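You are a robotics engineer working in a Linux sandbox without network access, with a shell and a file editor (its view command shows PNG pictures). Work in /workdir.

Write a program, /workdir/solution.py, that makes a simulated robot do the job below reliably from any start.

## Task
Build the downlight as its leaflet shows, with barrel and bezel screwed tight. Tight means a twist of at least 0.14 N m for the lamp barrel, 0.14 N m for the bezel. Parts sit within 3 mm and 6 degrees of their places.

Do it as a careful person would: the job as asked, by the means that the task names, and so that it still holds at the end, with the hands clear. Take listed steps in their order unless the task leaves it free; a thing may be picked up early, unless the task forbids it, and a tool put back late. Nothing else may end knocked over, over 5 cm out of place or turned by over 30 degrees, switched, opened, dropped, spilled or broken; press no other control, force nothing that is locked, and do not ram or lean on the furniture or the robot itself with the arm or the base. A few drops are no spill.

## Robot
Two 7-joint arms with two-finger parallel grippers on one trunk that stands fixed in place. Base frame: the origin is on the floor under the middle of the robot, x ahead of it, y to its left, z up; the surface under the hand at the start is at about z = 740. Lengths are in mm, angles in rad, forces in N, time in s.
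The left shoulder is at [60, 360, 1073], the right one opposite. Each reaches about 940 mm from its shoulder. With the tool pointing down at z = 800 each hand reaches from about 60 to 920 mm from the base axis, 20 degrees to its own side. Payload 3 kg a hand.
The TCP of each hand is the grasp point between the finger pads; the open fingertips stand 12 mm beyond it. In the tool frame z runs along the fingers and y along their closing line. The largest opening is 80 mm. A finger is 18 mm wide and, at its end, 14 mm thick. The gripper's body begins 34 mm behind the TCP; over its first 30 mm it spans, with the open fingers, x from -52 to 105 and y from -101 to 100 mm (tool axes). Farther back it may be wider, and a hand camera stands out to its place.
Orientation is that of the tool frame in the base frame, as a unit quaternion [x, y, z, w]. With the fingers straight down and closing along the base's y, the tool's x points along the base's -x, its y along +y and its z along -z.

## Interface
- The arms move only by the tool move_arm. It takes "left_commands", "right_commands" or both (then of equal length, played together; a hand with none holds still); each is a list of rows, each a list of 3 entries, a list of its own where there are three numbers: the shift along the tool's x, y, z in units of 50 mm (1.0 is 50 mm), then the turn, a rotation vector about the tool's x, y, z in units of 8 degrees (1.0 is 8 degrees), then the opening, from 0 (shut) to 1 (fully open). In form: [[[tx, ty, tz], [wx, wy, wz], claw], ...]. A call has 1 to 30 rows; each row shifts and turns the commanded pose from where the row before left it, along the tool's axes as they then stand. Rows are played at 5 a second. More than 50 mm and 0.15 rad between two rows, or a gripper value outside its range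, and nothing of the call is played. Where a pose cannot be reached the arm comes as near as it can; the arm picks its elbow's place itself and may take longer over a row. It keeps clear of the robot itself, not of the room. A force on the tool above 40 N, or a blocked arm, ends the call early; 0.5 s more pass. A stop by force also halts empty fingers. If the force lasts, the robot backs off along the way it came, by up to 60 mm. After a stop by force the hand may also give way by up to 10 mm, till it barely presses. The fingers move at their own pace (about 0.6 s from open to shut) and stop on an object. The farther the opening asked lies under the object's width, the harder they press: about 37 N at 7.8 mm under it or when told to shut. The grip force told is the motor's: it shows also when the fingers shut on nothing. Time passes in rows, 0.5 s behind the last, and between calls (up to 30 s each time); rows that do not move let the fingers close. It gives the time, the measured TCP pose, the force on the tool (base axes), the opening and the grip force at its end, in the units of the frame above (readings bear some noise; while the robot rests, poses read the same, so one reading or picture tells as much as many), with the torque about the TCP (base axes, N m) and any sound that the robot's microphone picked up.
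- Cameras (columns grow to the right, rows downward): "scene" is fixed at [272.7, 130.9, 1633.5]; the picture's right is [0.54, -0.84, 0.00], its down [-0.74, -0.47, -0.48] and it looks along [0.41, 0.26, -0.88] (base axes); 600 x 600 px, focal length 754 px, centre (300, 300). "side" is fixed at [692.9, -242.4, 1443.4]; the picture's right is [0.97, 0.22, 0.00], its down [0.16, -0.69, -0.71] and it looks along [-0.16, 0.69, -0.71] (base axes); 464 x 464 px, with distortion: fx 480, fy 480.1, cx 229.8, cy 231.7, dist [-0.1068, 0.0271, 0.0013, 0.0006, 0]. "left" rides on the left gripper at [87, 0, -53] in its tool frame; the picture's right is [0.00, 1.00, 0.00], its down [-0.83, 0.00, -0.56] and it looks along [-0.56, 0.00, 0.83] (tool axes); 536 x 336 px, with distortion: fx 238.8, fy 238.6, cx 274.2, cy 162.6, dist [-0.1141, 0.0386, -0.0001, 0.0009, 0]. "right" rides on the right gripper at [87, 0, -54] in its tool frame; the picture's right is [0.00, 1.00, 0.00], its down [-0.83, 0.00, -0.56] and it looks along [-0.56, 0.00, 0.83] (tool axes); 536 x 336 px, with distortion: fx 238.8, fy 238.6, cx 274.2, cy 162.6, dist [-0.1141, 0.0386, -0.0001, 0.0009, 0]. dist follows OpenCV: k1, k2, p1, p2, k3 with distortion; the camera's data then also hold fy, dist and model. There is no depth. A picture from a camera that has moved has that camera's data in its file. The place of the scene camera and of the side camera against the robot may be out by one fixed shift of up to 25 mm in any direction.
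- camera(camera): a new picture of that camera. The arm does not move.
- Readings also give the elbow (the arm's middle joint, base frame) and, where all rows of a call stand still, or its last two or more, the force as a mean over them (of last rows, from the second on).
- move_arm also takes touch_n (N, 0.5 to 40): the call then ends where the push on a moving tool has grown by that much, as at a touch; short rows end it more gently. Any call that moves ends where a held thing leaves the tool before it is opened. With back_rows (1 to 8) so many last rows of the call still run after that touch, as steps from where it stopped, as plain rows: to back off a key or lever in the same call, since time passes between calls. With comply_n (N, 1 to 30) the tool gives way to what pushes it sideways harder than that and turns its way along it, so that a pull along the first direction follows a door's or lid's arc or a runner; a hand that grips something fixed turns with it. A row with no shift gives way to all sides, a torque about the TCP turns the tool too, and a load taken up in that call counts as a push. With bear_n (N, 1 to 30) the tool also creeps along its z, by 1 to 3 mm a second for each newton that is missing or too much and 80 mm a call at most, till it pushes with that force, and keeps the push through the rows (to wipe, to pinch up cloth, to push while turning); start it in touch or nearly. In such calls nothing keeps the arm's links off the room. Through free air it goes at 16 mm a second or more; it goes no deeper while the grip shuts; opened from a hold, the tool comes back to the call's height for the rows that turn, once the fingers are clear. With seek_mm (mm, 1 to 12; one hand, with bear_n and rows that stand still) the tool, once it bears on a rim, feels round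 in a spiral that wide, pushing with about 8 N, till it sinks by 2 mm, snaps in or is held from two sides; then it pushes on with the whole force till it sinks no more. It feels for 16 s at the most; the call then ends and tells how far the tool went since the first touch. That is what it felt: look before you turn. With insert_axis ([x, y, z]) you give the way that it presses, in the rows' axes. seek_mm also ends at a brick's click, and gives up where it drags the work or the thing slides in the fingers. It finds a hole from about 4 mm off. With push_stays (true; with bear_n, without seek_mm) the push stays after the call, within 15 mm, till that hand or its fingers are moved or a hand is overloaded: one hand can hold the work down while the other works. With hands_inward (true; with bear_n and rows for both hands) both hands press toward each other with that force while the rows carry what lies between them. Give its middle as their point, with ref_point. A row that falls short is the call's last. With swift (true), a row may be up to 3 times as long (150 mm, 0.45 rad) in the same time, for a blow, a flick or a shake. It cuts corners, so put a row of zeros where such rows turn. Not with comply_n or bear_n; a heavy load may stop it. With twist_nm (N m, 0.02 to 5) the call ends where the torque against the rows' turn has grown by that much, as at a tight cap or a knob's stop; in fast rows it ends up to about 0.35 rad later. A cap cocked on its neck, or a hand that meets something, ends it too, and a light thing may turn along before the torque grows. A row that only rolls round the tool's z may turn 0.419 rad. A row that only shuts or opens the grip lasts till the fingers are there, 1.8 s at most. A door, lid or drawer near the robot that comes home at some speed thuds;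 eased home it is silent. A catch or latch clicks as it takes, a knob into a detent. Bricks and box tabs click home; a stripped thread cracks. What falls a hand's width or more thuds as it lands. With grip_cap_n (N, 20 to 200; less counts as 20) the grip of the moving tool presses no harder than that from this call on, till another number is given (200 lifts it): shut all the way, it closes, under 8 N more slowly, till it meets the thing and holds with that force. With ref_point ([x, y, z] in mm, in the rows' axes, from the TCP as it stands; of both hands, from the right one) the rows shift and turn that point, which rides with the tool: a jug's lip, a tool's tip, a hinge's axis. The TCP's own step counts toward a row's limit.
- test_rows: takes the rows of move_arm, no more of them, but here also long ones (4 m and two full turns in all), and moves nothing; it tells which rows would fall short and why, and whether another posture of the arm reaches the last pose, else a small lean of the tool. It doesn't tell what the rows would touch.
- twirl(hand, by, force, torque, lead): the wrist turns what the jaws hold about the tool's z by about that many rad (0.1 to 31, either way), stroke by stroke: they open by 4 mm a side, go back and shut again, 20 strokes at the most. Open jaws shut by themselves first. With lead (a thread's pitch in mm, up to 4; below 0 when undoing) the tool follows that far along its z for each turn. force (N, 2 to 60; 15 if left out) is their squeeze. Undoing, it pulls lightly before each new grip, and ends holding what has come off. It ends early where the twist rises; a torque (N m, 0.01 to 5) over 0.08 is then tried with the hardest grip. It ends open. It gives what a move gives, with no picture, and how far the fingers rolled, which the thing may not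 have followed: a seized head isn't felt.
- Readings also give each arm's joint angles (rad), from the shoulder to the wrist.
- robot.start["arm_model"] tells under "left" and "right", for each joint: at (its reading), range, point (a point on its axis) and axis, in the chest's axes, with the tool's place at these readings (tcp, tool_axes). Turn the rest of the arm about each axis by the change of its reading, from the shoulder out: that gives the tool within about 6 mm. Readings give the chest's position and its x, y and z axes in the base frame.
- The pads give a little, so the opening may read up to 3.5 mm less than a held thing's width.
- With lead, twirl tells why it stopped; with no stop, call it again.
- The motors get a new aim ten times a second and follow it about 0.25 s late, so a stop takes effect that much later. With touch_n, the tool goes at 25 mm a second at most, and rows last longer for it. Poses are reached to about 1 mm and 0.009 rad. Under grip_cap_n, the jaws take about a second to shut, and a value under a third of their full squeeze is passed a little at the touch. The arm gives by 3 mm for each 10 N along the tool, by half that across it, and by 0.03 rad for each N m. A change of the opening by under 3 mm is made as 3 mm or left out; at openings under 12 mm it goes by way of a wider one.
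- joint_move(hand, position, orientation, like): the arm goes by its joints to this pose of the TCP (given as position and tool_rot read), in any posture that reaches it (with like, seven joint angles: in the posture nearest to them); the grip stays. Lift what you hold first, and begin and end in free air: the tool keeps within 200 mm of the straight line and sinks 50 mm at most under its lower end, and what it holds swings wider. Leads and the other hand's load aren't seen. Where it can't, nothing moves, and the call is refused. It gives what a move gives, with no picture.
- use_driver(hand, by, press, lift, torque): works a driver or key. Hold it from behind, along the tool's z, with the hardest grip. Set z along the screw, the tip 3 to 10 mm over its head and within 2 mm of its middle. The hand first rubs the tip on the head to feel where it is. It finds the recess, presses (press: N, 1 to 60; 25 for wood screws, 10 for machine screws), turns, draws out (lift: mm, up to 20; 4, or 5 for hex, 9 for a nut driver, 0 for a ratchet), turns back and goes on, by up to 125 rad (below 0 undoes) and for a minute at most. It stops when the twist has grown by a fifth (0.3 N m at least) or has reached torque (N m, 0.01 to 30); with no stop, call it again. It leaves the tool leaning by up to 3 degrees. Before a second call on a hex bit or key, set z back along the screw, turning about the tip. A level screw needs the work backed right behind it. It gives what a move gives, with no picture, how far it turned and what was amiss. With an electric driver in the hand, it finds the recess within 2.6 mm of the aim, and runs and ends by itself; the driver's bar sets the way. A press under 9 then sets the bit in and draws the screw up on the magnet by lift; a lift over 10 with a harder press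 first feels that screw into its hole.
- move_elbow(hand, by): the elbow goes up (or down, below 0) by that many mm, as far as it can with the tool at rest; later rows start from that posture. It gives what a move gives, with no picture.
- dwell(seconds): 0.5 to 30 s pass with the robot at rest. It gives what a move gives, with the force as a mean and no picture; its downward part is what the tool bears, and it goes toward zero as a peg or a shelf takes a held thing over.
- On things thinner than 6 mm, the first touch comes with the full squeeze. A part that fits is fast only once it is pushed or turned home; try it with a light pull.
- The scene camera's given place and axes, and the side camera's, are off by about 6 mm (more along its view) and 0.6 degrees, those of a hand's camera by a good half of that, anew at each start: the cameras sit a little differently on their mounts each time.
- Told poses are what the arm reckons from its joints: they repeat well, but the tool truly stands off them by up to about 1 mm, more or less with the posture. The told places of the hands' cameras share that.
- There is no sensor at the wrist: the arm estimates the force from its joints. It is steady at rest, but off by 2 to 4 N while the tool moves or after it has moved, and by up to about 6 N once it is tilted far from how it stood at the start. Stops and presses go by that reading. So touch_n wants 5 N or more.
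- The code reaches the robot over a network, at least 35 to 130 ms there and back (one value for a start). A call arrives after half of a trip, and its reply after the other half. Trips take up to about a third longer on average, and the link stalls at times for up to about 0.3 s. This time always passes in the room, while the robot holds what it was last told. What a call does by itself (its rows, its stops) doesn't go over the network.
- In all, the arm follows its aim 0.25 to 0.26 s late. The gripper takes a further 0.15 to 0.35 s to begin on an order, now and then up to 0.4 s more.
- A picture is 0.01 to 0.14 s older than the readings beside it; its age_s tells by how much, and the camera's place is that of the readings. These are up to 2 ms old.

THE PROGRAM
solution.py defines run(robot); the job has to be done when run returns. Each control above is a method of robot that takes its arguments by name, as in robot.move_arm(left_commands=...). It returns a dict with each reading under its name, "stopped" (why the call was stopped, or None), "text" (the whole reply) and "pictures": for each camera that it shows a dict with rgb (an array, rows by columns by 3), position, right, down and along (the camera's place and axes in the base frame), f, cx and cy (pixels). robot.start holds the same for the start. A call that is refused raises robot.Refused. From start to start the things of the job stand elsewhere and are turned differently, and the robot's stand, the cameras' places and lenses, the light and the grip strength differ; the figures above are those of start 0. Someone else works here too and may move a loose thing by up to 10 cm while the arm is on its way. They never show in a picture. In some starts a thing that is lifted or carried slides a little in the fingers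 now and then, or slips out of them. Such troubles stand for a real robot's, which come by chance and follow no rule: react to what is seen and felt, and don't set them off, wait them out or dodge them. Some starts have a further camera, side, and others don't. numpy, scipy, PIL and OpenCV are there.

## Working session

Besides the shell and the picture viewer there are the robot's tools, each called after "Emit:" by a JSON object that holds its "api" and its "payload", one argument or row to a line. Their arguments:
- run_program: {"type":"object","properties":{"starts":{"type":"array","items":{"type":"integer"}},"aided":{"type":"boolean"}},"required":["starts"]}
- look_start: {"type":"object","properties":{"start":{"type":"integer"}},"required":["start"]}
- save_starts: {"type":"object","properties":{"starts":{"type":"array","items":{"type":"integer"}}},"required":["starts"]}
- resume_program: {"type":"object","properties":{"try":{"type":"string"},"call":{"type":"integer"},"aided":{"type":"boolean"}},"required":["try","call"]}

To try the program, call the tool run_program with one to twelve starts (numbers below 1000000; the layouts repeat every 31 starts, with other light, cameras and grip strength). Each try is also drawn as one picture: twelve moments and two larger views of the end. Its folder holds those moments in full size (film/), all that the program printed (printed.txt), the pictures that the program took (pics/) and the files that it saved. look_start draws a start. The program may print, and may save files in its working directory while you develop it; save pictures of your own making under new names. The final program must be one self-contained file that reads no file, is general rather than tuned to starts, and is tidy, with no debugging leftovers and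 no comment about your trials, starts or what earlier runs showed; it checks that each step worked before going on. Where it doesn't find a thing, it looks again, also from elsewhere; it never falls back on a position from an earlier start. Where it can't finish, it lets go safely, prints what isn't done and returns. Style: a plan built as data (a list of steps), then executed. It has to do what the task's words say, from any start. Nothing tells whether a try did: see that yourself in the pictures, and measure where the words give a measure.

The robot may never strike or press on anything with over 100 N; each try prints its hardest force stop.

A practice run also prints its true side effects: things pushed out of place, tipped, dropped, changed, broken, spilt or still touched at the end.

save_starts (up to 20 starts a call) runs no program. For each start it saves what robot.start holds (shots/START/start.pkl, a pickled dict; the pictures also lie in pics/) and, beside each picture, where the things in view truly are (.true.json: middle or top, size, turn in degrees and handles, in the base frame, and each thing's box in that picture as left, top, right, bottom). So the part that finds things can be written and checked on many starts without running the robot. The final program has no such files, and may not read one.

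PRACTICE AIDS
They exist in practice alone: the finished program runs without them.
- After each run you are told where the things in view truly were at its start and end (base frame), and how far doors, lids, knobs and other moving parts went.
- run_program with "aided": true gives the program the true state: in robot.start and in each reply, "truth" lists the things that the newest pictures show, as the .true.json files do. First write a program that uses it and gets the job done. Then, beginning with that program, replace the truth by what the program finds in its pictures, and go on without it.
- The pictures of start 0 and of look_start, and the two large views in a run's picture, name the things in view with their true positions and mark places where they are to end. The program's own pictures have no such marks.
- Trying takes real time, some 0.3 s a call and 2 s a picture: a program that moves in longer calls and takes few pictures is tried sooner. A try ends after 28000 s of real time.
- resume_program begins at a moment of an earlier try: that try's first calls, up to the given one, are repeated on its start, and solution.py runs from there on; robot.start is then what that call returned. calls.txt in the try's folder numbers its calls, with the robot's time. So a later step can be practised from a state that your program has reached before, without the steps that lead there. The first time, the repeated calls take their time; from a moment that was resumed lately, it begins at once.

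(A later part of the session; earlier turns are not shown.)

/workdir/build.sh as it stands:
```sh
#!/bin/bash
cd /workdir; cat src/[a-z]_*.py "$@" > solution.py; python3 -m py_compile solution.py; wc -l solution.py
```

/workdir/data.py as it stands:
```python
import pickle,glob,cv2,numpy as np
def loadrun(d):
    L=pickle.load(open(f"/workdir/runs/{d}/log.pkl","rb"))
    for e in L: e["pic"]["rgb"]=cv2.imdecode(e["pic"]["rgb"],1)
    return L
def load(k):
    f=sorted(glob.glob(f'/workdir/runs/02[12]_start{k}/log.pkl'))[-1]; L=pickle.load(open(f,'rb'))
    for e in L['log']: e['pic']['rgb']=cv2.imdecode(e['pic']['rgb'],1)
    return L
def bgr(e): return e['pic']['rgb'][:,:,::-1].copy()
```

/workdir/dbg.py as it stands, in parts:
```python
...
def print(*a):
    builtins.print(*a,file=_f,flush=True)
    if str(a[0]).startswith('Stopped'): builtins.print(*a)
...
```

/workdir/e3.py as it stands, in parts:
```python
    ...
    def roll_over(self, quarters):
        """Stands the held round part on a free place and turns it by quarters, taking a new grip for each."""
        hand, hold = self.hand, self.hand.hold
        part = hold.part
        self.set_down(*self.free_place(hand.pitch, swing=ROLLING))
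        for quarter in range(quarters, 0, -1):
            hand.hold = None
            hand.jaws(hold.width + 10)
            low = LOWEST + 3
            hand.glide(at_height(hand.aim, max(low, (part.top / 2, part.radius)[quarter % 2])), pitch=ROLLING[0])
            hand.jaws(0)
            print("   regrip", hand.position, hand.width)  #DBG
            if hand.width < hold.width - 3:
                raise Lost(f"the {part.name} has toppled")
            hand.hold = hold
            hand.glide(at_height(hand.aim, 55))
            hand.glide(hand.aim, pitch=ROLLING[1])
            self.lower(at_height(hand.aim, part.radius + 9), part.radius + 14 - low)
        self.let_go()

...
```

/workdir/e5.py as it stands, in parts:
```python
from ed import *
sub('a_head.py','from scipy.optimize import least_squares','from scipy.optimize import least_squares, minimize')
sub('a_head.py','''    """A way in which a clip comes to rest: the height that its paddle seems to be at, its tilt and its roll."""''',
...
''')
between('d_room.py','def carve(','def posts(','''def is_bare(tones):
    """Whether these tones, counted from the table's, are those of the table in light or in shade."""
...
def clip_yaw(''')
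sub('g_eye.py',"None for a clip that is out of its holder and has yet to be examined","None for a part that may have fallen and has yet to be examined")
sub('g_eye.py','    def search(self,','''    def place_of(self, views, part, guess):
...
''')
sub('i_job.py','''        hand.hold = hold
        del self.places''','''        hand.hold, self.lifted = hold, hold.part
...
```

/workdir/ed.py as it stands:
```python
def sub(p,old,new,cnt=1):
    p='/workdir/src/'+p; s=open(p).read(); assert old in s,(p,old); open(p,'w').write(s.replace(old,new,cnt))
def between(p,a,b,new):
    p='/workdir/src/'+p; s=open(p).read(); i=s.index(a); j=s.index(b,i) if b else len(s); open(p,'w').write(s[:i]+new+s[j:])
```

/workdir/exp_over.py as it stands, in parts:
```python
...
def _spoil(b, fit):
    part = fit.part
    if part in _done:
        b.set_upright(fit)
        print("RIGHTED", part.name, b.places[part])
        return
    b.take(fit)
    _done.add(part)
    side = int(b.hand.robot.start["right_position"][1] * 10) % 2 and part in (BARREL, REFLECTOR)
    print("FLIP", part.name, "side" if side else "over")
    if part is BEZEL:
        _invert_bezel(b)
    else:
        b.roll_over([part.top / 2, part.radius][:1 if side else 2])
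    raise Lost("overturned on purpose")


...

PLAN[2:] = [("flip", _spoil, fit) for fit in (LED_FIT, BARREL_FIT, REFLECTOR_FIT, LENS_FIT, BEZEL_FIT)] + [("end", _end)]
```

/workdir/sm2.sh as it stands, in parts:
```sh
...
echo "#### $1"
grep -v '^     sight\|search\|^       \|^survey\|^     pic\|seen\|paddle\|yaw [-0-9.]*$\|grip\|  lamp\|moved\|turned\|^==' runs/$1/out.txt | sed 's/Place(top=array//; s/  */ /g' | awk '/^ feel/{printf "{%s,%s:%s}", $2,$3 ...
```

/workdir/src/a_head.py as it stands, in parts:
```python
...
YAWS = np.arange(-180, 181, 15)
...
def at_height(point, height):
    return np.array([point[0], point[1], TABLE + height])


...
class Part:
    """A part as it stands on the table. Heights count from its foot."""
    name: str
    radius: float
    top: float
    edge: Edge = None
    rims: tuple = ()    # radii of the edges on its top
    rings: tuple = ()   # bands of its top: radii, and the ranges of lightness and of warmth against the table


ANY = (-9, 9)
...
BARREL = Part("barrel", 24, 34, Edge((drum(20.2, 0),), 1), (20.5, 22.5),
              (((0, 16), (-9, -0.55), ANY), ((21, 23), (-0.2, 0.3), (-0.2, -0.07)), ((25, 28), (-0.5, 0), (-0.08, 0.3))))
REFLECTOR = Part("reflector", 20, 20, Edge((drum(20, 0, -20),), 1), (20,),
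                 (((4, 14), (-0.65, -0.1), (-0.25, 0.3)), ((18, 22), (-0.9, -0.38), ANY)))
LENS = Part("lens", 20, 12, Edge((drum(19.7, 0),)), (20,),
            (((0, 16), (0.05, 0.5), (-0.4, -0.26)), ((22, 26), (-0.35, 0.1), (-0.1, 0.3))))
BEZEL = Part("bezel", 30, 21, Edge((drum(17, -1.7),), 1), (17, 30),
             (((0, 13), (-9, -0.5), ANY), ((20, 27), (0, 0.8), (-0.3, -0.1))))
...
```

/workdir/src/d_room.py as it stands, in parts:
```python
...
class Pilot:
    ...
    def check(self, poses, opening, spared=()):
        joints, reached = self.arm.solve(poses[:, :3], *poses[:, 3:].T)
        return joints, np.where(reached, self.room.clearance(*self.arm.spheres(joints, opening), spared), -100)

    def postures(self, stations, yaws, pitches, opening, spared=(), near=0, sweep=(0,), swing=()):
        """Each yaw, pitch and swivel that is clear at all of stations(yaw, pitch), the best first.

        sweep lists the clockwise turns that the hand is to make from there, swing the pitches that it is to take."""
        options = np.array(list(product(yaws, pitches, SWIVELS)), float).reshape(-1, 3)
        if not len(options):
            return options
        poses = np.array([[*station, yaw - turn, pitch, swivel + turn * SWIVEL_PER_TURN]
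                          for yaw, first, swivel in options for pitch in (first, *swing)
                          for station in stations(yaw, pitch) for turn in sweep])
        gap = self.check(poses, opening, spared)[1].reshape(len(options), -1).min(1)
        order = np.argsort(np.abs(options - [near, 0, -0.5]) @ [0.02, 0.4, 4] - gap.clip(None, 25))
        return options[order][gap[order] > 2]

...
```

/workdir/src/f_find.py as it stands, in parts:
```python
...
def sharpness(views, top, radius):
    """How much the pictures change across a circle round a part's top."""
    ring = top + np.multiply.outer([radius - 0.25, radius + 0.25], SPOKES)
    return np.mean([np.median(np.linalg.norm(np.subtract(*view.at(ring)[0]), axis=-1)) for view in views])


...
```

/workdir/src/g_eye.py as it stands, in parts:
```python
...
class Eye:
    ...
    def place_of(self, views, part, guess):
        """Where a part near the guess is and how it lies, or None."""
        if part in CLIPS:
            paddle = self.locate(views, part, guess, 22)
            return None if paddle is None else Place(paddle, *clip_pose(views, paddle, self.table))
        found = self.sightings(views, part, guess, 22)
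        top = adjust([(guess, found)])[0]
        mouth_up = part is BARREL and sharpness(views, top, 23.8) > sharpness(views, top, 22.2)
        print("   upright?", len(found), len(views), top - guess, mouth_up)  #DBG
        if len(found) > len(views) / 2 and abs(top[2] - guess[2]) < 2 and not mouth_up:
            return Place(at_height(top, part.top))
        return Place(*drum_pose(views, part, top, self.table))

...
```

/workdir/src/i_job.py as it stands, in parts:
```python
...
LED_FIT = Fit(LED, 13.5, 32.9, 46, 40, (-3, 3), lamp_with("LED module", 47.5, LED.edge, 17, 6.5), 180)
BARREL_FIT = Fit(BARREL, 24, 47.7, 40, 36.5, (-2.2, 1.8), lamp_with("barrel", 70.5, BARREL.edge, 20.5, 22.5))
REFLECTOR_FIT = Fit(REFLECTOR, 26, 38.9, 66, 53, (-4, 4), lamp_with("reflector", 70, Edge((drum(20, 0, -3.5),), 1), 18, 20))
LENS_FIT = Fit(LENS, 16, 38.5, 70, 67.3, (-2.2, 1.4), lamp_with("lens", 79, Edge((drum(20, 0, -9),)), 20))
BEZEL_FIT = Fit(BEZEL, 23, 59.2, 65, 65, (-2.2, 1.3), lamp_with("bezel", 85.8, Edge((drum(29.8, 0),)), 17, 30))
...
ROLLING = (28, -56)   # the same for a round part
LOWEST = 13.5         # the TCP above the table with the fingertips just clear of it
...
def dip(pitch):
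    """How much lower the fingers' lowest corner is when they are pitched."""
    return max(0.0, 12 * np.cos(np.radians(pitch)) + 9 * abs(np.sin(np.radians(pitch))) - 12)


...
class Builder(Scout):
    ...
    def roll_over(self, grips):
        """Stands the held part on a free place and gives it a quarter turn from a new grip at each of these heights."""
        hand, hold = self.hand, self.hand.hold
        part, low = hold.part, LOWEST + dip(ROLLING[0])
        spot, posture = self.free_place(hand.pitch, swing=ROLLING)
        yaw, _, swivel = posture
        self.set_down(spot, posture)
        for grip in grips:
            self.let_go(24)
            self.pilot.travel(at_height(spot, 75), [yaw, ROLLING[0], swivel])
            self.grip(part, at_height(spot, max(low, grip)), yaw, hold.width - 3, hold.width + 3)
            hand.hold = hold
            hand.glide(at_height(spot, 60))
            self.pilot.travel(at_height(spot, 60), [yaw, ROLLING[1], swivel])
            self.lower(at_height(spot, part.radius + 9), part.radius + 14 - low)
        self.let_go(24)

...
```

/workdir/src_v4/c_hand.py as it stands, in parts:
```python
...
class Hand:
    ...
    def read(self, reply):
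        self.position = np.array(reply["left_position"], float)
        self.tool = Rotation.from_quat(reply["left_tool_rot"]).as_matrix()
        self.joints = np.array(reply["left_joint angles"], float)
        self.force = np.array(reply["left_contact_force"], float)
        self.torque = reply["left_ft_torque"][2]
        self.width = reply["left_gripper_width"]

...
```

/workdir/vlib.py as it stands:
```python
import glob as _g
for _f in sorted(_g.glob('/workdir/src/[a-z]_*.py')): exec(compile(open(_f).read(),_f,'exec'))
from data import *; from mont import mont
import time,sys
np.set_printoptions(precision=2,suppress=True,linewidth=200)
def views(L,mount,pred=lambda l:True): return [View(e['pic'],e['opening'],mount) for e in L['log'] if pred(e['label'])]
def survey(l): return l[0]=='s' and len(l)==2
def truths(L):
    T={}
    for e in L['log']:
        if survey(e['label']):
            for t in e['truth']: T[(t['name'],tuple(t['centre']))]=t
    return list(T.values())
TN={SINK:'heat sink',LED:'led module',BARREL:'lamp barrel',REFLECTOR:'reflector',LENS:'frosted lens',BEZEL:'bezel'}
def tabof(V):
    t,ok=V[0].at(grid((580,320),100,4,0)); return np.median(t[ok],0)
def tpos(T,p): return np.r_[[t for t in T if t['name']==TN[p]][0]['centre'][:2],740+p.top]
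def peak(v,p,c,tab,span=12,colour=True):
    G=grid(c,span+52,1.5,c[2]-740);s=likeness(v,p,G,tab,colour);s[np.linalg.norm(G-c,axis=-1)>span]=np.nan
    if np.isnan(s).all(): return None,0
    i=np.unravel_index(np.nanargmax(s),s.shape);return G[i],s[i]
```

```bash
cd /workdir && cat > e6.py <<'EOF'
from ed import *
sub('a_head.py','''against the table
''','''against the table
    foot: tuple = ()    # if its foot looks much like its top: a radius where the foot has an edge, and one where not
''')
sub('a_head.py','''((25, 28), (-0.5, 0), (-0.08, 0.3))))''','''((25, 28), (-0.5, 0), (-0.08, 0.3))),
              (23.8, 22.2))''')
sub('a_head.py','''((22, 26), (-0.35, 0.1), (-0.1, 0.3))))''','''((22, 26), (-0.35, 0.1), (-0.1, 0.3))), (17.3, 15))''')
sub('g_eye.py','''mouth_up = part is BARREL and sharpness(views, top, 23.8) > sharpness(views, top, 22.2)''','''foot_up = part.foot and sharpness(views, top, part.foot[0]) > 1.5 * sharpness(views, top, part.foot[1])''')
sub('g_eye.py','top - guess, mouth_up)','top - guess, [round(sharpness(views, top, r), 3) for r in part.foot])')
sub('g_eye.py','not mouth_up','not foot_up')
sub('d_room.py','''        gap = self.check(poses, opening, spared)[1].reshape(len(options), -1).min(1)
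''','''        joints, gap = self.check(poses, opening, spared)
        wrist_straight = bool(swing) & (joints[:, 5] < 0.2)
        gap = np.where(wrist_straight, 0, gap).reshape(len(options), -1).min(1)
''')
sub('i_job.py','''        part, low = hold.part, LOWEST + dip(ROLLING[0])
''','''        part = hold.part
''')
sub('i_job.py','at_height(spot, max(low, grip))','at_height(spot, grip + dip(ROLLING[0]))')
sub('i_job.py','part.radius + 14 - low)','part.radius - 2.5)')
EOF
python3 e6.py && python3 - <<'EOF'
s=open('/workdir/exp_over.py').read()
s=s.replace('side = int(b.hand.robot.start["right_position"][1] * 10) % 2 and part in (BARREL, REFLECTOR)','side = part in (BARREL, REFLECTOR)')
s=s.replace('b.roll_over([part.top / 2, part.radius]','b.roll_over([max(LOWEST, part.top / 2), part.radius]')
s=s.replace('(LED_FIT, BARREL_FIT, REFLECTOR_FIT, LENS_FIT, BEZEL_FIT)','(BARREL_FIT, LENS_FIT, BEZEL_FIT, REFLECTOR_FIT)')
open('/workdir/exp_over.py','w').write(s)
EOF
./build.sh exp_over.py dbg.py
```

```text
1669 solution.py
```

Emit:
{"api": "run_program", "payload": {
  "starts": [27,28,29,30],
  "aided": true
}}

```text
start 27: the program ran to its end; ended at 1005 s after 822 calls; force stops 0; side effects: none; picture: runs/036_start27/film.png
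truly, at the start (base frame, mm): heat sink middle [552.0, 110.0, 763.0], turned -23.0 degrees; led module middle [708.0, 275.0, 744.0], turned -147.0 degrees; spring clip middle [644.0, 402.0, 754.0], turned -111.0 degrees; spring clip middle [672.0, 474.0, 754.0], turned 69.0 degrees; reflector middle [711.0, 125.0, 750.0], turned 31.0 degrees; frosted lens middle [518.0, 459.0, 746.0], turned -24.0 degrees; lamp barrel middle [631.0, 292.0, 757.0], turned 12.0 degrees; bezel middle [505.0, 205.0, 750.0], turned -57.0 degrees; yellow plug middle [594.0, -22.0, 746.0], turned 90.0 degrees; green plug middle [542.0, -22.0, 746.0], turned 90.0 degrees; red plug middle [490.0, -22.0, 746.0], turned 90.0 degrees; blue plug middle [438.0, -22.0, 746.0], turned 90.0 degrees; clip holder middle [658.0, 438.0, 748.0], turned -111.0 degrees; wiring chart middle [957.0, -215.0, 933.0], turned -90.0 degrees
truly, at the end (base frame, mm): heat sink middle [625.0, 56.0, 763.0], turned -22.0 degrees; led module middle [708.0, 275.0, 744.0], turned -147.0 degrees; spring clip middle [644.0, 402.0, 754.0], turned -111.0 degrees; spring clip middle [672.0, 474.0, 754.0], turned 69.0 degrees; reflector middle [703.0, 180.0, 750.0], turned 30.0 degrees; frosted lens middle [639.0, 226.0, 746.0], turned -113.0 degrees; lamp barrel middle [528.0, 332.0, 757.0], turned 155.0 degrees; bezel middle [509.0, 213.0, 750.0], turned 147.0 degrees; downlight leaflet middle [904.0, 252.0, 873.0], turned -84.0 degrees; yellow plug middle [594.0, -22.0, 746.0], turned 90.0 degrees; clip holder middle [658.0, 438.0, 748.0], turned -111.0 degrees; green plug middle [542.0, -22.0, 746.0], turned 90.0 degrees; red plug middle [490.0, -22.0, 746.0], turned 90.0 degrees; blue plug middle [438.0, -22.0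, 746.0], turned 90.0 degrees; brown mailer left inner wall middle [543.0, -577.0, 741.0], turned to 0.0 degrees (shut 90.0, open 0.0)
truly, parts that move: brown mailer left inner wall turns from 90 (shut) to 0 (open) degrees: 0 at the start, 0 to 0 on the way, 0 at the end
Stopped: experiment over. Not done: end.

start 28: the program ran to its end; ended at 616 s after 480 calls; force stops 0; side effects: none; picture: runs/036_start28/film.png
truly, at the start (base frame, mm): heat sink middle [613.0, 220.0, 763.0], turned 21.0 degrees; led module middle [810.0, 357.0, 744.0], turned -138.0 degrees; spring clip middle [685.0, 297.0, 754.0], turned -84.0 degrees; spring clip middle [677.0, 373.0, 754.0], turned 96.0 degrees; reflector middle [535.0, 98.0, 750.0], turned 124.0 degrees; frosted lens middle [532.0, 321.0, 746.0], turned -52.0 degrees; lamp barrel middle [601.0, 422.0, 757.0], turned 37.0 degrees; bezel middle [720.0, 181.0, 750.0], turned 135.0 degrees; blue plug middle [538.0, -22.0, 746.0], turned 90.0 degrees; red plug middle [590.0, -22.0, 746.0], turned 90.0 degrees; green plug middle [642.0, -22.0, 746.0], turned 90.0 degrees; yellow plug middle [694.0, -22.0, 746.0], turned 90.0 degrees
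truly, at the end (base frame, mm): heat sink middle [532.0, 235.0, 763.0], turned 18.0 degrees; led module middle [810.0, 357.0, 744.0], turned -138.0 degrees; spring clip middle [685.0, 297.0, 754.0], turned -84.0 degrees; spring clip middle [677.0, 373.0, 754.0], turned 96.0 degrees; reflector middle [611.0, 187.0, 750.0], turned 126.0 degrees; frosted lens middle [519.0, 301.0, 746.0], turned -125.0 degrees; lamp barrel middle [773.0, 283.0, 757.0], turned 146.0 degrees; bezel middle [724.0, 195.0, 750.0], turned 148.0 degrees; downlight leaflet middle [1008.0, 302.0, 873.0], turned -101.0 degrees; clip holder middle [681.0, 335.0, 748.0], turned -84.0 degrees; yellow plug middle [694.0, -22.0, 746.0], turned 90.0 degrees; green plug middle [642.0, -22.0, 746.0], turned 90.0 degrees; red plug middle [590.0, -22.0, 746.0], turned 90.0 degrees; blue plug middle [538.0, -22.0, 746.0], turned 90.0 degrees
Stopped: experiment over. Not done: end.

start 29: the program ran to its end; ended at 972 s after 753 calls; force stops 0; side effects: none; picture: runs/036_start29/film.png
truly, at the start (base frame, mm): heat sink middle [699.0, 374.0, 763.0], turned -85.0 degrees; led module middle [751.0, 139.0, 744.0], turned 98.0 degrees; spring clip middle [785.0, 346.0, 754.0], turned -87.0 degrees; spring clip middle [782.0, 422.0, 754.0], turned 93.0 degrees; reflector middle [588.0, 343.0, 750.0], turned -137.0 degrees; frosted lens middle [764.0, 235.0, 746.0], turned -83.0 degrees; lamp barrel middle [557.0, 237.0, 757.0], turned 118.0 degrees; bezel middle [648.0, 474.0, 750.0], turned 122.0 degrees; blue plug middle [538.0, -22.0, 746.0], turned 90.0 degrees; red plug middle [590.0, -22.0, 746.0], turned 90.0 degrees; green plug middle [642.0, -22.0, 746.0],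 turned 90.0 degrees; yellow plug middle [694.0, -22.0, 746.0], turned 90.0 degrees
truly, at the end (base frame, mm): heat sink middle [699.0, 374.0, 763.0], turned -85.0 degrees; led module middle [751.0, 139.0, 744.0], turned 98.0 degrees; spring clip middle [785.0, 346.0, 754.0], turned -87.0 degrees; spring clip middle [782.0, 422.0, 754.0], turned 93.0 degrees; reflector middle [585.0, 360.0, 750.0], turned -94.0 degrees; frosted lens middle [716.0, 252.0, 746.0], turned -124.0 degrees; lamp barrel middle [580.0, 230.0, 757.0], turned 157.0 degrees; bezel middle [665.0, 132.0, 750.0], turned 133.0 degrees; downlight leaflet middle [981.0, 243.0, 873.0], turned -97.0 degrees; clip holder middle [783.0, 384.0, 748.0], turned -87.0 degrees; yellow plug middle [694.0, -22.0, 746.0], turned 90.0 degrees; green plug middle [642.0, -22.0, 746.0], turned 90.0 degrees; red plug middle [590.0, -22.0, 746.0], turned 90.0 degrees; blue plug middle [538.0, -22.0, 746.0], turned 90.0 degrees
Stopped: experiment over. Not done: end.

start 30: the program ran to its end; ended at 1011 s after 821 calls; force stops 0; side effects: none; picture: runs/036_start30/film.png
truly, at the start (base frame, mm): heat sink middle [509.0, 160.0, 763.0], turned -104.0 degrees; led module middle [674.0, 197.0, 744.0], turned -75.0 degrees; spring clip middle [752.0, 274.0, 754.0], turned -99.0 degrees; spring clip middle [764.0, 350.0, 754.0], turned 81.0 degrees; reflector middle [660.0, 96.0, 750.0], turned 74.0 degrees; frosted lens middle [566.0, 307.0, 746.0], turned -63.0 degrees; lamp barrel middle [501.0, 445.0, 757.0], turned -85.0 degrees; bezel middle [716.0, 479.0, 750.0], turned -158.0 degrees; blue plug middle [488.0, 28.0, 746.0], turned 90.0 degrees; red plug middle [540.0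, 28.0, 746.0], turned 90.0 degrees; green plug middle [592.0, 28.0, 746.0], turned 90.0 degrees; yellow plug middle [644.0, 28.0, 746.0], turned 90.0 degrees
truly, at the end (base frame, mm): heat sink middle [509.0, 160.0, 763.0], turned -104.0 degrees; led module middle [674.0, 197.0, 744.0], turned -75.0 degrees; spring clip middle [752.0, 274.0, 754.0], turned -99.0 degrees; spring clip middle [764.0, 350.0, 754.0], turned 81.0 degrees; reflector middle [496.0, 280.0, 750.0], turned 132.0 degrees; frosted lens middle [598.0, 271.0, 746.0], turned -31.0 degrees; lamp barrel middle [526.0, 408.0, 757.0], turned -28.0 degrees; bezel middle [661.0, 362.0, 750.0], turned -94.0 degrees; clip holder middle [758.0, 312.0, 748.0], turned -99.0 degrees; downlight leaflet middle [925.0, 343.0, 873.0], turned -94.0 degrees; yellow plug middle [644.0, 28.0, 746.0], turned 90.0 degrees; green plug middle [592.0, 28.0, 746.0], turned 90.0 degrees; red plug middle [540.0, 28.0, 746.0], turned 90.0 degrees; blue plug middle [488.0, 28.0, 746.0], turned 90.0 degrees; brown mailer left inner wall middle [593.0, -527.0, 741.0], turned to 0.0 degrees (shut 90.0, open 0.0)
truly, parts that move: brown mailer left inner wall turns from 90 (shut) to 0 (open) degrees: 0 at the start, 0 to 0 on the way, 0 at the end
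Stopped: experiment over. Not done: end.
```

```bash
cd /workdir && for s in 27 28 29 30; do echo "#### $s"; grep -E '^(FLIP|RIGHTED|LOST|examined|seize|Stopped)|upright\?|stray|travel gap' runs/036_start$s/out.txt | sed 's/Place(top=array//; s/  */ /g; s/lie=Lie(height=[0-9]*, tilt=0, //; s/\(yaw=[-0-9]*\)\.[0-9]*/\1/' | cut -c1-100 | head -60; python3 - <<EOF
from vlib import *
L=loadrun('036_start$s'); print({t['name']:t['tilt'] for l in L[-3:] for t in l['truth'] if t['name'] in TN.values()})
EOF
done
```

```text
#### 27
LOST the heat sink is not where it was
FLIP barrel side
LOST overturned on purpose
 stray 0.79 [601.94 279. 754. ]
 upright? 0 3 [0. 0. 0.] [0.028, 0.019]
examined barrel ([602.49, 279.43, 774. ]), yaw=-29, roll=90))
seize barrel 0 [-29.01 0. -0.5 ] 47.7 24
LOST the barrel slips out of the fingers
 stray 0.8 [544.94 270. 754. ]
 upright? 0 3 [0. 0. 0.] [0.019, 0.016]
examined barrel ([544.91, 270.11, 774. ]), yaw=203, roll=90))
seize barrel 0 [23.4 0. -0.5] 47.7 24
 upright? 3 3 [-0.42 1.73 0.73] [0.021, 0.088]
examined barrel ([528.08, 332.03, 774. ]), yaw=0, roll=0))
RIGHTED barrel ([528.08, 332.03, 774. ]), yaw=0, roll=0))
FLIP lens over
LOST overturned on purpose
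 upright? 3 3 [ 0.25 0.62 -3.26] [0.027, 0.006]
examined lens ([638.36, 221.04, 752. ]), yaw=10, roll=180))
seize lens 0 [ 0. 0. -0.5] 38.5 13.5
LOST the lens is not between the fingers
 upright? 3 3 [ 0.23 -0.13 -0.38] [0.003, 0.003]
examined lens ([639.08, 225.94, 752. ]), yaw=0, roll=0))
RIGHTED lens ([639.08, 225.94, 752. ]), yaw=0, roll=0))
FLIP bezel over
 travel gap 10.4 None [501.94 204. 806. 0. -89. -0.9 ]
LOST overturned on purpose
 upright? 2 3 [ 3.38 1.57 -7.78] []
examined bezel ([517.58, 205.89, 761. ]), yaw=16, roll=180))
seize bezel 0 [15. 0. -0.5] 59.2 21
 upright? 0 3 [0. 0. 0.] []
examined bezel ([543.03, 181.93, 761. ]), yaw=34, roll=180))
seize bezel 0 [ 0. 0. -0.5] 59.2 21
 upright? 0 3 [0. 0. 0.] []
examined bezel ([504.76, 227.15, 761. ]), yaw=43, roll=180))
seize bezel 0 [30. 0. -0.5] 59.2 21
LOST the bezel slips out of the fingers
 upright? 3 3 [ 0.49 -0.07 0.17] []
examined bezel ([509.31, 212.84, 761. ]), yaw=0, roll=0))
RIGHTED bezel ([509.31, 212.84, 761. ]), yaw=0, roll=0))
FLIP reflector side
LOST overturned on purpose
 stray 0.59 [703.94 183. 754. ]
 upright? 0 3 [0. 0. 0.] []
examined reflector ([705.63, 181.5 , 760. ]), yaw=60, roll=90))
seize reflector 0 [60.54 0. -0.5 ] 38.9 20
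 upright? 3 3 [1.53 0.97 0.44] []
examined reflector ([703.03, 179.67, 760. ]), yaw=0, roll=0))
RIGHTED reflector ([703.03, 179.67, 760. ]), yaw=0, roll=0))
Stopped: experiment over. Not done: end.
{'heat sink': 0, 'led module': 0, 'reflector': 0, 'frosted lens': 0, 'lamp barrel': 0, 'bezel': 0}
#### 28
LOST the heat sink is not where it was
FLIP barrel side
LOST overturned on purpose
 stray 0.73 [785.35 285. 754. ]
 upright? 0 3 [0. 0. 0.] [0.026, 0.013]
examined barrel ([784.66, 278.94, 774. ]), yaw=89, roll=90))
seize barrel 0 [89.68 0. -0.5 ] 47.7 24
 upright? 3 3 [-0.55 4.55 0.97] [0.019, 0.091]
examined barrel ([773.25, 283.25, 774. ]), yaw=0, roll=0))
RIGHTED barrel ([773.25, 283.25, 774. ]), yaw=0, roll=0))
FLIP lens over
LOST the lens slips out of the fingers
 upright? 3 3 [-0. 0.38 -0.24] [0.003, 0.003]
examined lens ([518.86, 300.7 , 752. ]), yaw=0, roll=0))
RIGHTED lens ([518.86, 300.7 , 752. ]), yaw=0, roll=0))
FLIP bezel over
 travel gap 3.9 None [723.35 179. 806. 90. -89. -0.9 ]
LOST overturned on purpose
 upright? 1 3 [ 0.85 -2.16 0. ] []
examined bezel ([723.02, 193.39, 761. ]), yaw=-4, roll=180))
seize bezel 0 [15. 0. -0.5] 59.2 21
 upright? 3 3 [ 0.72 16.69 0.32] []
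examined bezel ([724.32, 194.89, 761. ]), yaw=0, roll=0))
RIGHTED bezel ([724.32, 194.89, 761. ]), yaw=0, roll=0))
FLIP reflector side
LOST the reflector slips out of the fingers
 upright? 3 3 [-0.4 0.3 1.35] []
examined reflector ([611.1 , 187.14, 760. ]), yaw=0, roll=0))
RIGHTED reflector ([611.1 , 187.14, 760. ]), yaw=0, roll=0))
Stopped: experiment over. Not done: end.
{'heat sink': 0, 'led module': 0, 'reflector': 0, 'frosted lens': 0, 'lamp barrel': 0, 'bezel': 0}
#### 29
FLIP barrel side
LOST overturned on purpose
 stray 0.78 [574.52 216. 754. ]
 upright? 0 3 [0. 0. 0.] [0.027, 0.018]
examined barrel ([575.82, 217.8 , 774. ]), yaw=150, roll=90))
seize barrel 0 [-29.31 0. -0.5 ] 47.7 24
 upright? 3 3 [ 0.46 -0.45 0.55] [0.122, 0.005]
examined barrel ([581.78, 228.97, 774. ]), yaw=9, roll=180))
seize barrel 0 [ 0. 0. -0.5] 47.7 17.0
 upright? 3 3 [-3.47 1.93 0.48] [0.021, 0.097]
examined barrel ([579.93, 230.23, 774. ]), yaw=0, roll=0))
RIGHTED barrel ([579.93, 230.23, 774. ]), yaw=0, roll=0))
FLIP lens over
LOST overturned on purpose
 upright? 3 3 [ 0.16 1.16 -3.49] [0.033, 0.006]
examined lens ([711.8 , 244.88, 752. ]), yaw=10, roll=180))
seize lens 0 [-30. 0. -0.5] 38.5 13.5
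LOST the lens is not between the fingers
 upright? 3 3 [-0.1 0.55 -0.22] [0.004, 0.003]
examined lens ([715.24, 251.29, 752. ]), yaw=0, roll=0))
RIGHTED lens ([715.24, 251.29, 752. ]), yaw=0, roll=0))
FLIP bezel over
 travel gap 11.8 None [ 657.52 154. 806. -150. -89. -0.5 ]
LOST overturned on purpose
 upright? 0 3 [0. 0. 0.] []
examined bezel ([647.21, 141.04, 761. ]), yaw=16, roll=180))
seize bezel 0 [ 0. 0. -0.5] 59.2 21
 upright? 3 3 [ 5.63 -20.7 0.54] []
examined bezel ([664.13, 131.6 , 761. ]), yaw=0, roll=0))
RIGHTED bezel ([664.13, 131.6 , 761. ]), yaw=0, roll=0))
FLIP reflector side
LOST overturned on purpose
 stray 0.57 [583.52 357. 754. ]
 upright? 0 3 [0. 0. 0.] []
examined reflector ([584.04, 356.29, 760. ]), yaw=41, roll=90))
seize reflector 0 [41.59 0. -0.5 ] 38.9 20
 upright? 3 3 [2.49 4.59 0.52] []
examined reflector ([584.49, 359.39, 760. ]), yaw=0, roll=0))
RIGHTED reflector ([584.49, 359.39, 760. ]), yaw=0, roll=0))
Stopped: experiment over. Not done: end.
{'heat sink': 0, 'led module': 0, 'reflector': 0, 'frosted lens': 0, 'lamp barrel': 0, 'bezel': 0}
#### 30
FLIP barrel side
LOST overturned on purpose
 stray 0.77 [522.8 397. 754. ]
 upright? 0 3 [0. 0. 0.] [0.017, 0.016]
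examined barrel ([521.71, 394.69, 774. ]), yaw=-15, roll=90))
seize barrel 0 [-15.1 0. -0.5] 47.7 24
 upright? 3 3 [0.53 0.24 0.64] [0.079, 0.006]
examined barrel ([524.71, 407.36, 774. ]), yaw=21, roll=180))
seize barrel 0 [ 0. 0. -0.5] 47.7 17.0
 upright? 3 3 [0.87 0.89 0.77] [0.021, 0.064]
examined barrel ([526.47, 408.19, 774. ]), yaw=0, roll=0))
RIGHTED barrel ([526.47, 408.19, 774. ]), yaw=0, roll=0))
FLIP lens over
LOST overturned on purpose
 upright? 3 3 [ 0.36 0.03 -2.35] [0.044, 0.003]
examined lens ([584.41, 276.45, 752. ]), yaw=34, roll=180))
seize lens 0 [ 0. 0. -0.5] 38.5 13.5
LOST the lens is not between the fingers
 upright? 3 3 [-0.02 0.1 -0.52] [0.003, 0.003]
examined lens ([597.85, 271.03, 752. ]), yaw=0, roll=0))
RIGHTED lens ([597.85, 271.03, 752. ]), yaw=0, roll=0))
FLIP bezel over
 travel gap 7.7 None [649.8 406. 806. -75. -89. -0.5]
LOST overturned on purpose
 upright? 0 3 [0. 0. 0.] []
examined bezel ([653.62, 394.34, 761. ]), yaw=7, roll=180))
seize bezel 0 [ 0. 0. -0.5] 59.2 21
 upright? 3 3 [ 11.4 -18.8 0.19] []
examined bezel ([661.4, 361.7, 761. ]), yaw=0, roll=0))
RIGHTED bezel ([661.4, 361.7, 761. ]), yaw=0, roll=0))
FLIP reflector side
LOST overturned on purpose
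 stray 0.52 [498.8 283. 754. ]
 upright? 1 3 [-0.36 2.71 -0. ] []
examined reflector ([499.19, 283.94, 760. ]), yaw=122, roll=90))
seize reflector 0 [-57.6 0. -0.5] 38.9 20
 upright? 0 3 [0. 0. 0.] []
examined reflector ([499.44, 282.89, 760. ]), yaw=13, roll=180))
seize reflector 0 [45. 0. -0.5] 38.9 13.5
 upright? 3 3 [-3.51 -0.07 0.71] []
examined reflector ([495.89, 279.93, 760. ]), yaw=0, roll=0))
RIGHTED reflector ([495.89, 279.93, 760. ]), yaw=0, roll=0))
Stopped: experiment over. Not done: end.
{'heat sink': 0, 'led module': 0, 'reflector': 0, 'frosted lens': 0, 'lamp barrel': 0, 'bezel': 0}
```

```bash
cd /workdir && python3 - <<'EOF'
from ed import *
between('i_job.py',"            # The bezel is held above","            ways = [(place.top, grips[0], fit.width, YAWS",'''            # The bezel is held above its flange. Like the lens, it tips upright by itself after a quarter turn.
            grips = {BEZEL: [part.top], LENS: [LOWEST]}.get(part, [max(LOWEST, part.top / 2), part.radius])
''')
EOF
./build.sh dbg.py
```

```text
1617 solution.py
```

Emit:
{"api": "run_program", "payload": {
  "starts": [16,17,18,19,20,22,23,1],
  "aided": true
}}

```text
start 16: the program ran to its end; ended at 942 s after 857 calls; force stops 1, the hardest at 40 N; side effects: none; picture: runs/037_start16/film.png
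truly, at the start (base frame, mm): heat sink middle [627.0, 278.0, 763.0], turned 145.0 degrees; led module middle [481.0, 316.0, 744.0], turned 0.0 degrees; spring clip middle [667.0, 429.0, 754.0], turned -83.0 degrees; spring clip middle [657.0, 505.0, 754.0], turned 97.0 degrees; reflector middle [500.0, 436.0, 750.0], turned 153.0 degrees; frosted lens middle [573.0, 486.0, 746.0], turned 88.0 degrees; lamp barrel middle [539.0, 279.0, 757.0], turned -176.0 degrees; bezel middle [614.0, 166.0, 750.0], turned -35.0 degrees; green plug middle [492.0, 78.0, 746.0], turned 90.0 degrees; red plug middle [440.0, 78.0, 746.0], turned 90.0 degrees; yellow plug middle [544.0, 78.0, 746.0], turned 90.0 degrees; blue plug middle [388.0, 78.0, 746.0], turned 90.0 degrees
truly, at the end (base frame, mm): heat sink middle [602.0, 343.0, 763.0], turned 66.0 degrees; led module middle [602.0, 343.0, 784.0], turned 65.0 degrees; spring clip middle [621.0, 385.0, 762.0], turned 66.0 degrees; spring clip middle [584.0, 300.0, 762.0], turned -114.0 degrees; reflector middle [602.0, 343.0, 800.0], turned -140.0 degrees; frosted lens middle [603.0, 343.0, 813.0], turned 157.0 degrees; lamp barrel middle [602.0, 343.0, 789.0], turned 130.0 degrees; bezel middle [602.0, 343.0, 811.0], turned 34.0 degrees; clip holder middle [662.0, 467.0, 748.0], turned -83.0 degrees; downlight leaflet middle [832.0, 375.0, 873.0], turned -83.0 degrees; yellow plug middle [544.0, 78.0, 746.0], turned 90.0 degrees; green plug middle [492.0, 78.0, 746.0], turned 90.0 degrees; red plug middle [440.0, 78.0, 746.0], turned 90.0 degrees; brown mailer left inner wall middle [493.0, -477.0, 741.0], turned to 0.0 degrees (shut 90.0, open 0.0); socket lid middle [672.0, -455.0, 794.0], turned to -0.0 degrees (shut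 0.0, open 115.0); brown mailer left wall top middle [493.0, -514.0, 741.0], turned to 0.0 degrees (shut 90.0, open 0.0)
truly, parts that move: brown mailer left inner wall turns from 90 (shut) to 0 (open) degrees: 0 at the start, 0 to 0 on the way, 0 at the end; socket lid turns from 0 (shut) to 115 (open) degrees: -0 at the start, -0 to -0 on the way, -0 at the end; brown mailer left wall top turns from 90 (shut) to 0 (open) degrees: 0 at the start, 0 to 0 on the way, 0 at the end

start 17: the program ran to its end; ended at 836 s after 779 calls; force stops 0; side effects: none; picture: runs/037_start17/film.png
truly, at the start (base frame, mm): heat sink middle [625.0, 175.0, 763.0], turned 17.0 degrees; led module middle [570.0, 386.0, 744.0], turned -71.0 degrees; spring clip middle [758.0, 317.0, 754.0], turned -109.0 degrees; spring clip middle [782.0, 390.0, 754.0], turned 71.0 degrees; reflector middle [577.0, 250.0, 750.0], turned -60.0 degrees; frosted lens middle [680.0, 305.0, 746.0], turned 17.0 degrees; lamp barrel middle [684.0, 380.0, 757.0], turned -8.0 degrees; bezel middle [739.0, 217.0, 750.0], turned -64.0 degrees; green plug middle [592.0, -22.0, 746.0], turned 90.0 degrees; yellow plug middle [644.0, -22.0, 746.0], turned 90.0 degrees; red plug middle [540.0, -22.0, 746.0], turned 90.0 degrees; blue plug middle [488.0, -22.0, 746.0], turned 90.0 degrees; downlight leaflet middle [938.0, 231.0, 873.0], turned -89.0 degrees
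truly, at the end (base frame, mm): heat sink middle [634.0, 173.0, 763.0], turned 152.0 degrees; led module middle [633.0, 173.0, 784.0], turned -29.0 degrees; spring clip middle [675.0, 151.0, 762.0], turned -28.0 degrees; spring clip middle [593.0, 194.0, 762.0], turned 152.0 degrees; reflector middle [633.0, 172.0, 800.0], turned 162.0 degrees; frosted lens middle [632.0, 173.0, 813.0], turned -120.0 degrees; lamp barrel middle [634.0, 173.0, 789.0], turned 133.0 degrees; bezel middle [634.0, 173.0, 811.0], turned 157.0 degrees; clip holder middle [770.0, 354.0, 748.0], turned -109.0 degrees; yellow plug middle [644.0, -22.0, 746.0], turned 90.0 degrees; green plug middle [592.0, -22.0, 746.0], turned 90.0 degrees; downlight leaflet middle [938.0, 231.0, 873.0], turned -89.0 degrees; red plug middle [540.0, -22.0, 746.0], turned 90.0 degrees; blue plug middle [488.0, -22.0, 746.0], turned 90.0 degrees

start 18: the program ran to its end; ended at 739 s after 714 calls; force stops 0; side effects: none; picture: runs/037_start18/film.png
truly, at the start (base frame, mm): heat sink middle [598.0, 358.0, 763.0], turned -65.0 degrees; led module middle [753.0, 199.0, 744.0], turned 77.0 degrees; spring clip middle [736.0, 339.0, 754.0], turned -108.0 degrees; spring clip middle [760.0, 411.0, 754.0], turned 72.0 degrees; reflector middle [602.0, 270.0, 750.0], turned -88.0 degrees; frosted lens middle [496.0, 328.0, 746.0], turned 35.0 degrees; lamp barrel middle [613.0, 150.0, 757.0], turned 66.0 degrees; bezel middle [640.0, 460.0, 750.0], turned -162.0 degrees; yellow plug middle [644.0, -22.0, 746.0], turned 90.0 degrees; green plug middle [592.0, -22.0, 746.0], turned 90.0 degrees; red plug middle [540.0, -22.0, 746.0], turned 90.0 degrees; blue plug middle [488.0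, -22.0, 746.0], turned 90.0 degrees; wiring chart middle [1007.0, -215.0, 933.0], turned -90.0 degrees
truly, at the end (base frame, mm): heat sink middle [595.0, 368.0, 763.0], turned 130.0 degrees; led module middle [595.0, 367.0, 784.0], turned -51.0 degrees; spring clip middle [565.0, 403.0, 762.0], turned 130.0 degrees; spring clip middle [625.0, 332.0, 762.0], turned -50.0 degrees; reflector middle [595.0, 367.0, 800.0], turned 176.0 degrees; frosted lens middle [595.0, 368.0, 813.0], turned -61.0 degrees; lamp barrel middle [595.0, 368.0, 789.0], turned -132.0 degrees; bezel middle [595.0, 368.0, 811.0], turned 101.0 degrees; clip holder middle [747.0, 375.0, 748.0], turned -109.0 degrees; downlight leaflet middle [921.0, 288.0, 873.0], turned -90.0 degrees

start 19: the program ran to its end; ended at 1131 s after 937 calls; force stops 0; side effects: none; picture: runs/037_start19/film.png
truly, at the start (base frame, mm): heat sink middle [498.0, 192.0, 763.0], turned 166.0 degrees; led module middle [539.0, 391.0, 744.0], turned 20.0 degrees; spring clip middle [712.0, 224.0, 754.0], turned -90.0 degrees; spring clip middle [711.0, 300.0, 754.0], turned 90.0 degrees; reflector middle [585.0, 161.0, 750.0], turned 65.0 degrees; frosted lens middle [710.0, 111.0, 746.0], turned -41.0 degrees; lamp barrel middle [420.0, 326.0, 757.0], turned -174.0 degrees; bezel middle [367.0, 141.0, 750.0], turned -79.0 degrees; yellow plug middle [544.0, -22.0, 746.0], turned 90.0 degrees; green plug middle [492.0, -22.0, 746.0], turned 90.0 degrees; red plug middle [440.0, -22.0, 746.0], turned 90.0 degrees; blue plug middle [388.0, -22.0, 746.0], turned 90.0 degrees; clip holder middle [712.0, 262.0, 748.0], turned -90.0 degrees; downlight leaflet middle [865.0, 245.0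, 873.0], turned -87.0 degrees; wiring chart middle [907.0, -215.0, 933.0], turned -90.0 degrees
truly, at the end (base frame, mm): heat sink middle [516.0, 156.0, 763.0], turned 89.0 degrees; led module middle [516.0, 156.0, 784.0], turned 87.0 degrees; spring clip middle [516.0, 202.0, 762.0], turned 89.0 degrees; spring clip middle [515.0, 109.0, 762.0], turned -91.0 degrees; reflector middle [516.0, 156.0, 800.0], turned 151.0 degrees; frosted lens middle [517.0, 156.0, 813.0], turned 46.0 degrees; lamp barrel middle [516.0, 156.0, 789.0], turned -174.0 degrees; bezel middle [516.0, 156.0, 811.0], turned 8.0 degrees; clip holder middle [711.0, 261.0, 748.0], turned -90.0 degrees; yellow plug middle [544.0, -22.0, 746.0], turned 90.0 degrees; green plug middle [492.0, -22.0, 746.0], turned 90.0 degrees; red plug middle [440.0, -22.0, 746.0], turned 90.0 degrees; blue plug middle [388.0, -22.0, 746.0], turned 90.0 degrees; downlight leaflet middle [865.0, 245.0, 873.0], turned -87.0 degrees; brown mailer left inner wall middle [493.0, -577.0, 741.0], turned to 0.0 degrees (shut 90.0, open 0.0); socket lid middle [672.0, -555.0, 794.0], turned to -0.0 degrees (shut 0.0, open 115.0)
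truly, parts that move: brown mailer left inner wall turns from 90 (shut) to 0 (open) degrees: 0 at the start, 0 to 0 on the way, 0 at the end; socket lid turns from 0 (shut) to 115 (open) degrees: -0 at the start, -0 to -0 on the way, -0 at the end

start 20: the program ran to its end; ended at 802 s after 702 calls; force stops 0; side effects: none; picture: runs/037_start20/film.png
truly, at the start (base frame, mm): heat sink middle [661.0, 257.0, 763.0], turned -145.0 degrees; led module middle [710.0, 423.0, 744.0], turned -78.0 degrees; spring clip middle [608.0, 353.0, 754.0], turned -90.0 degrees; spring clip middle [609.0, 429.0, 754.0], turned 90.0 degrees; reflector middle [516.0, 517.0, 750.0], turned 71.0 degrees; frosted lens middle [472.0, 447.0, 746.0], turned -130.0 degrees; lamp barrel middle [440.0, 222.0, 757.0], turned 68.0 degrees; bezel middle [663.0, 139.0, 750.0], turned -140.0 degrees; blue plug middle [438.0, 28.0, 746.0], turned 90.0 degrees; red plug middle [490.0, 28.0, 746.0], turned 90.0 degrees; green plug middle [542.0, 28.0, 746.0], turned 90.0 degrees; yellow plug middle [594.0, 28.0, 746.0], turned 90.0 degrees; clip holder middle [608.0, 391.0, 748.0], turned -90.0 degrees
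truly, at the end (base frame, mm): heat sink middle [658.0, 253.0, 763.0], turned -73.0 degrees; led module middle [657.0, 254.0, 784.0], turned -74.0 degrees; spring clip middle [671.0, 209.0, 762.0], turned -73.0 degrees; spring clip middle [645.0, 298.0, 762.0], turned 107.0 degrees; reflector middle [657.0, 253.0, 800.0], turned -117.0 degrees; frosted lens middle [657.0, 254.0, 813.0], turned 34.0 degrees; lamp barrel middle [658.0, 253.0, 789.0], turned 144.0 degrees; bezel middle [658.0, 253.0, 811.0], turned 29.0 degrees; clip holder middle [608.0, 391.0, 748.0], turned -90.0 degrees; downlight leaflet middle [881.0, 362.0, 873.0], turned -88.0 degrees; yellow plug middle [594.0, 28.0, 746.0], turned 90.0 degrees; green plug middle [542.0, 28.0, 746.0], turned 90.0 degrees; red plug middle [490.0, 28.0, 746.0], turned 90.0 degrees; blue plug middle [438.0, 28.0, 746.0], turned 90.0 degrees; brown mailer left inner wall middle [543.0, -527.0, 741.0], turned to 0.0 degrees (shut 90.0, open 0.0); brown mailer left wall top middle [543.0, -564.0, 741.0], turned to 0.0 degrees (shut 90.0, open 0.0)
truly, parts that move: brown mailer left inner wall turns from 90 (shut) to 0 (open) degrees: 0 at the start, 0 to 0 on the way, 0 at the end; socket lid turns from 0 (shut) to 115 (open) degrees: -0 at the start, -0 to -0 on the way, -0 at the end; brown mailer left wall top turns from 90 (shut) to 0 (open) degrees: 0 at the start, 0 to 0 on the way, 0 at the end

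start 22: the program ran to its end; ended at 855 s after 747 calls; force stops 0; side effects: none; picture: runs/037_start22/film.png
truly, at the start (base frame, mm): heat sink middle [570.0, 485.0, 763.0], turned 1.0 degrees; led module middle [553.0, 199.0, 744.0], turned 33.0 degrees; spring clip middle [751.0, 297.0, 754.0], turned -56.0 degrees; spring clip middle [708.0, 361.0, 754.0], turned 124.0 degrees; reflector middle [577.0, 118.0, 750.0], turned 61.0 degrees; frosted lens middle [742.0, 122.0, 746.0], turned -173.0 degrees; lamp barrel middle [504.0, 300.0, 757.0], turned -110.0 degrees; bezel middle [689.0, 208.0, 750.0], turned -179.0 degrees; blue plug middle [488.0, -22.0, 746.0], turned 90.0 degrees; red plug middle [540.0, -22.0, 746.0], turned 90.0 degrees; green plug middle [592.0, -22.0, 746.0], turned 90.0 degrees; yellow plug middle [644.0, -22.0, 746.0], turned 90.0 degrees
truly, at the end (base frame, mm): heat sink middle [586.0, 327.0, 763.0], turned -75.0 degrees; led module middle [585.0, 327.0, 784.0], turned 104.0 degrees; spring clip middle [574.0, 372.0, 762.0], turned 105.0 degrees; spring clip middle [598.0, 282.0, 762.0], turned -75.0 degrees; reflector middle [585.0, 327.0, 800.0], turned -83.0 degrees; frosted lens middle [585.0, 328.0, 813.0], turned 42.0 degrees; lamp barrel middle [586.0, 327.0, 789.0], turned -93.0 degrees; bezel middle [586.0, 327.0, 811.0], turned 32.0 degrees; clip holder middle [729.0, 329.0, 748.0], turned -56.0 degrees; downlight leaflet middle [970.0, 293.0, 873.0], turned -78.0 degrees; green plug middle [592.0, -22.0, 746.0], turned 90.0 degrees; yellow plug middle [644.0, -22.0, 746.0], turned 90.0 degrees; red plug middle [540.0, -22.0, 746.0], turned 90.0 degrees; blue plug middle [488.0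, -22.0, 746.0], turned 90.0 degrees

start 23: the program ran to its end; ended at 858 s after 743 calls; force stops 0; side effects: none; picture: runs/037_start23/film.png
truly, at the start (base frame, mm): heat sink middle [668.0, 263.0, 763.0], turned -34.0 degrees; led module middle [655.0, 538.0, 744.0], turned -143.0 degrees; spring clip middle [699.0, 363.0, 754.0], turned -125.0 degrees; spring clip middle [743.0, 426.0, 754.0], turned 55.0 degrees; reflector middle [459.0, 303.0, 750.0], turned 149.0 degrees; frosted lens middle [796.0, 276.0, 746.0], turned -109.0 degrees; lamp barrel middle [550.0, 331.0, 757.0], turned 41.0 degrees; bezel middle [713.0, 151.0, 750.0], turned 64.0 degrees; blue plug middle [488.0, 28.0, 746.0], turned 90.0 degrees; red plug middle [540.0, 28.0, 746.0], turned 90.0 degrees; green plug middle [592.0, 28.0, 746.0], turned 90.0 degrees; yellow plug middle [644.0, 28.0, 746.0], turned 90.0 degrees
truly, at the end (base frame, mm): heat sink middle [674.0, 263.0, 763.0], turned 145.0 degrees; led module middle [674.0, 263.0, 784.0], turned -35.0 degrees; spring clip middle [713.0, 237.0, 762.0], turned -35.0 degrees; spring clip middle [636.0, 290.0, 762.0], turned 145.0 degrees; reflector middle [674.0, 264.0, 800.0], turned 59.0 degrees; frosted lens middle [674.0, 263.0, 813.0], turned 159.0 degrees; lamp barrel middle [674.0, 263.0, 789.0], turned -144.0 degrees; bezel middle [674.0, 263.0, 811.0], turned -28.0 degrees; clip holder middle [721.0, 395.0, 748.0], turned -125.0 degrees; downlight leaflet middle [970.0, 360.0, 873.0], turned -91.0 degrees; yellow plug middle [644.0, 28.0, 746.0], turned 90.0 degrees; green plug middle [592.0, 28.0, 746.0], turned 90.0 degrees; red plug middle [540.0, 28.0, 746.0], turned 90.0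 degrees; blue plug middle [488.0, 28.0, 746.0], turned 90.0 degrees; brown mailer left inner wall middle [593.0, -527.0, 741.0], turned to 0.0 degrees (shut 90.0, open 0.0)
truly, parts that move: brown mailer left inner wall turns from 90 (shut) to 0 (open) degrees: 0 at the start, 0 to 0 on the way, 0 at the end

start 1: the program ran to its end; ended at 805 s after 692 calls; force stops 0; side effects: none; picture: runs/037_start1/film.png
truly, at the start (base frame, mm): heat sink middle [562.0, 192.0, 763.0], turned -54.0 degrees; led module middle [585.0, 308.0, 744.0], turned -151.0 degrees; spring clip middle [750.0, 499.0, 754.0], turned -63.0 degrees; spring clip middle [715.0, 567.0, 754.0], turned 117.0 degrees; reflector middle [519.0, 330.0, 750.0], turned 87.0 degrees; frosted lens middle [775.0, 352.0, 746.0], turned -76.0 degrees; lamp barrel middle [634.0, 445.0, 757.0], turned -132.0 degrees; bezel middle [781.0, 256.0, 750.0], turned -163.0 degrees; blue plug middle [538.0, 78.0, 746.0], turned 90.0 degrees; red plug middle [590.0, 78.0, 746.0], turned 90.0 degrees; green plug middle [642.0, 78.0, 746.0], turned 90.0 degrees; yellow plug middle [694.0, 78.0, 746.0], turned 90.0 degrees
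truly, at the end (base frame, mm): heat sink middle [696.0, 253.0, 763.0], turned -22.0 degrees; led module middle [696.0, 253.0, 784.0], turned -24.0 degrees; spring clip middle [653.0, 270.0, 762.0], turned 158.0 degrees; spring clip middle [739.0, 236.0, 762.0], turned -22.0 degrees; reflector middle [696.0, 252.0, 800.0], turned -114.0 degrees; frosted lens middle [696.0, 253.0, 813.0], turned 87.0 degrees; lamp barrel middle [696.0, 253.0, 789.0], turned -64.0 degrees; bezel middle [696.0, 253.0, 811.0], turned -2.0 degrees; yellow plug middle [694.0, 78.0, 746.0], turned 90.0 degrees; green plug middle [642.0, 78.0, 746.0], turned 90.0 degrees; red plug middle [590.0, 78.0, 746.0], turned 90.0 degrees; clip holder middle [732.0, 533.0, 748.0], turned -63.0 degrees; blue plug middle [538.0, 78.0, 746.0], turned 90.0 degrees; downlight leaflet middle [1006.0, 375.0, 873.0], turned -83.0 degrees; brown mailer left inner wall middle [643.0, -477.0, 741.0], turned to 0.0 degrees (shut 90.0, open 0.0); brown mailer left front ear middle [556.0, -566.0, 741.0], turned to -0.0 degrees (shut 90.0, open 0.0)
truly, parts that move: brown mailer left inner wall turns from 90 (shut) to 0 (open) degrees: 0 at the start, 0 to 0 on the way, 0 at the end; brown mailer left wall top turns from 90 (shut) to 0 (open) degrees: 0 at the start, 0 to 0 on the way, 0 at the end; brown mailer left front ear turns from 90 (shut) to 0 (open) degrees: -0 at the start, -0 to -0 on the way, -0 at the end
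```

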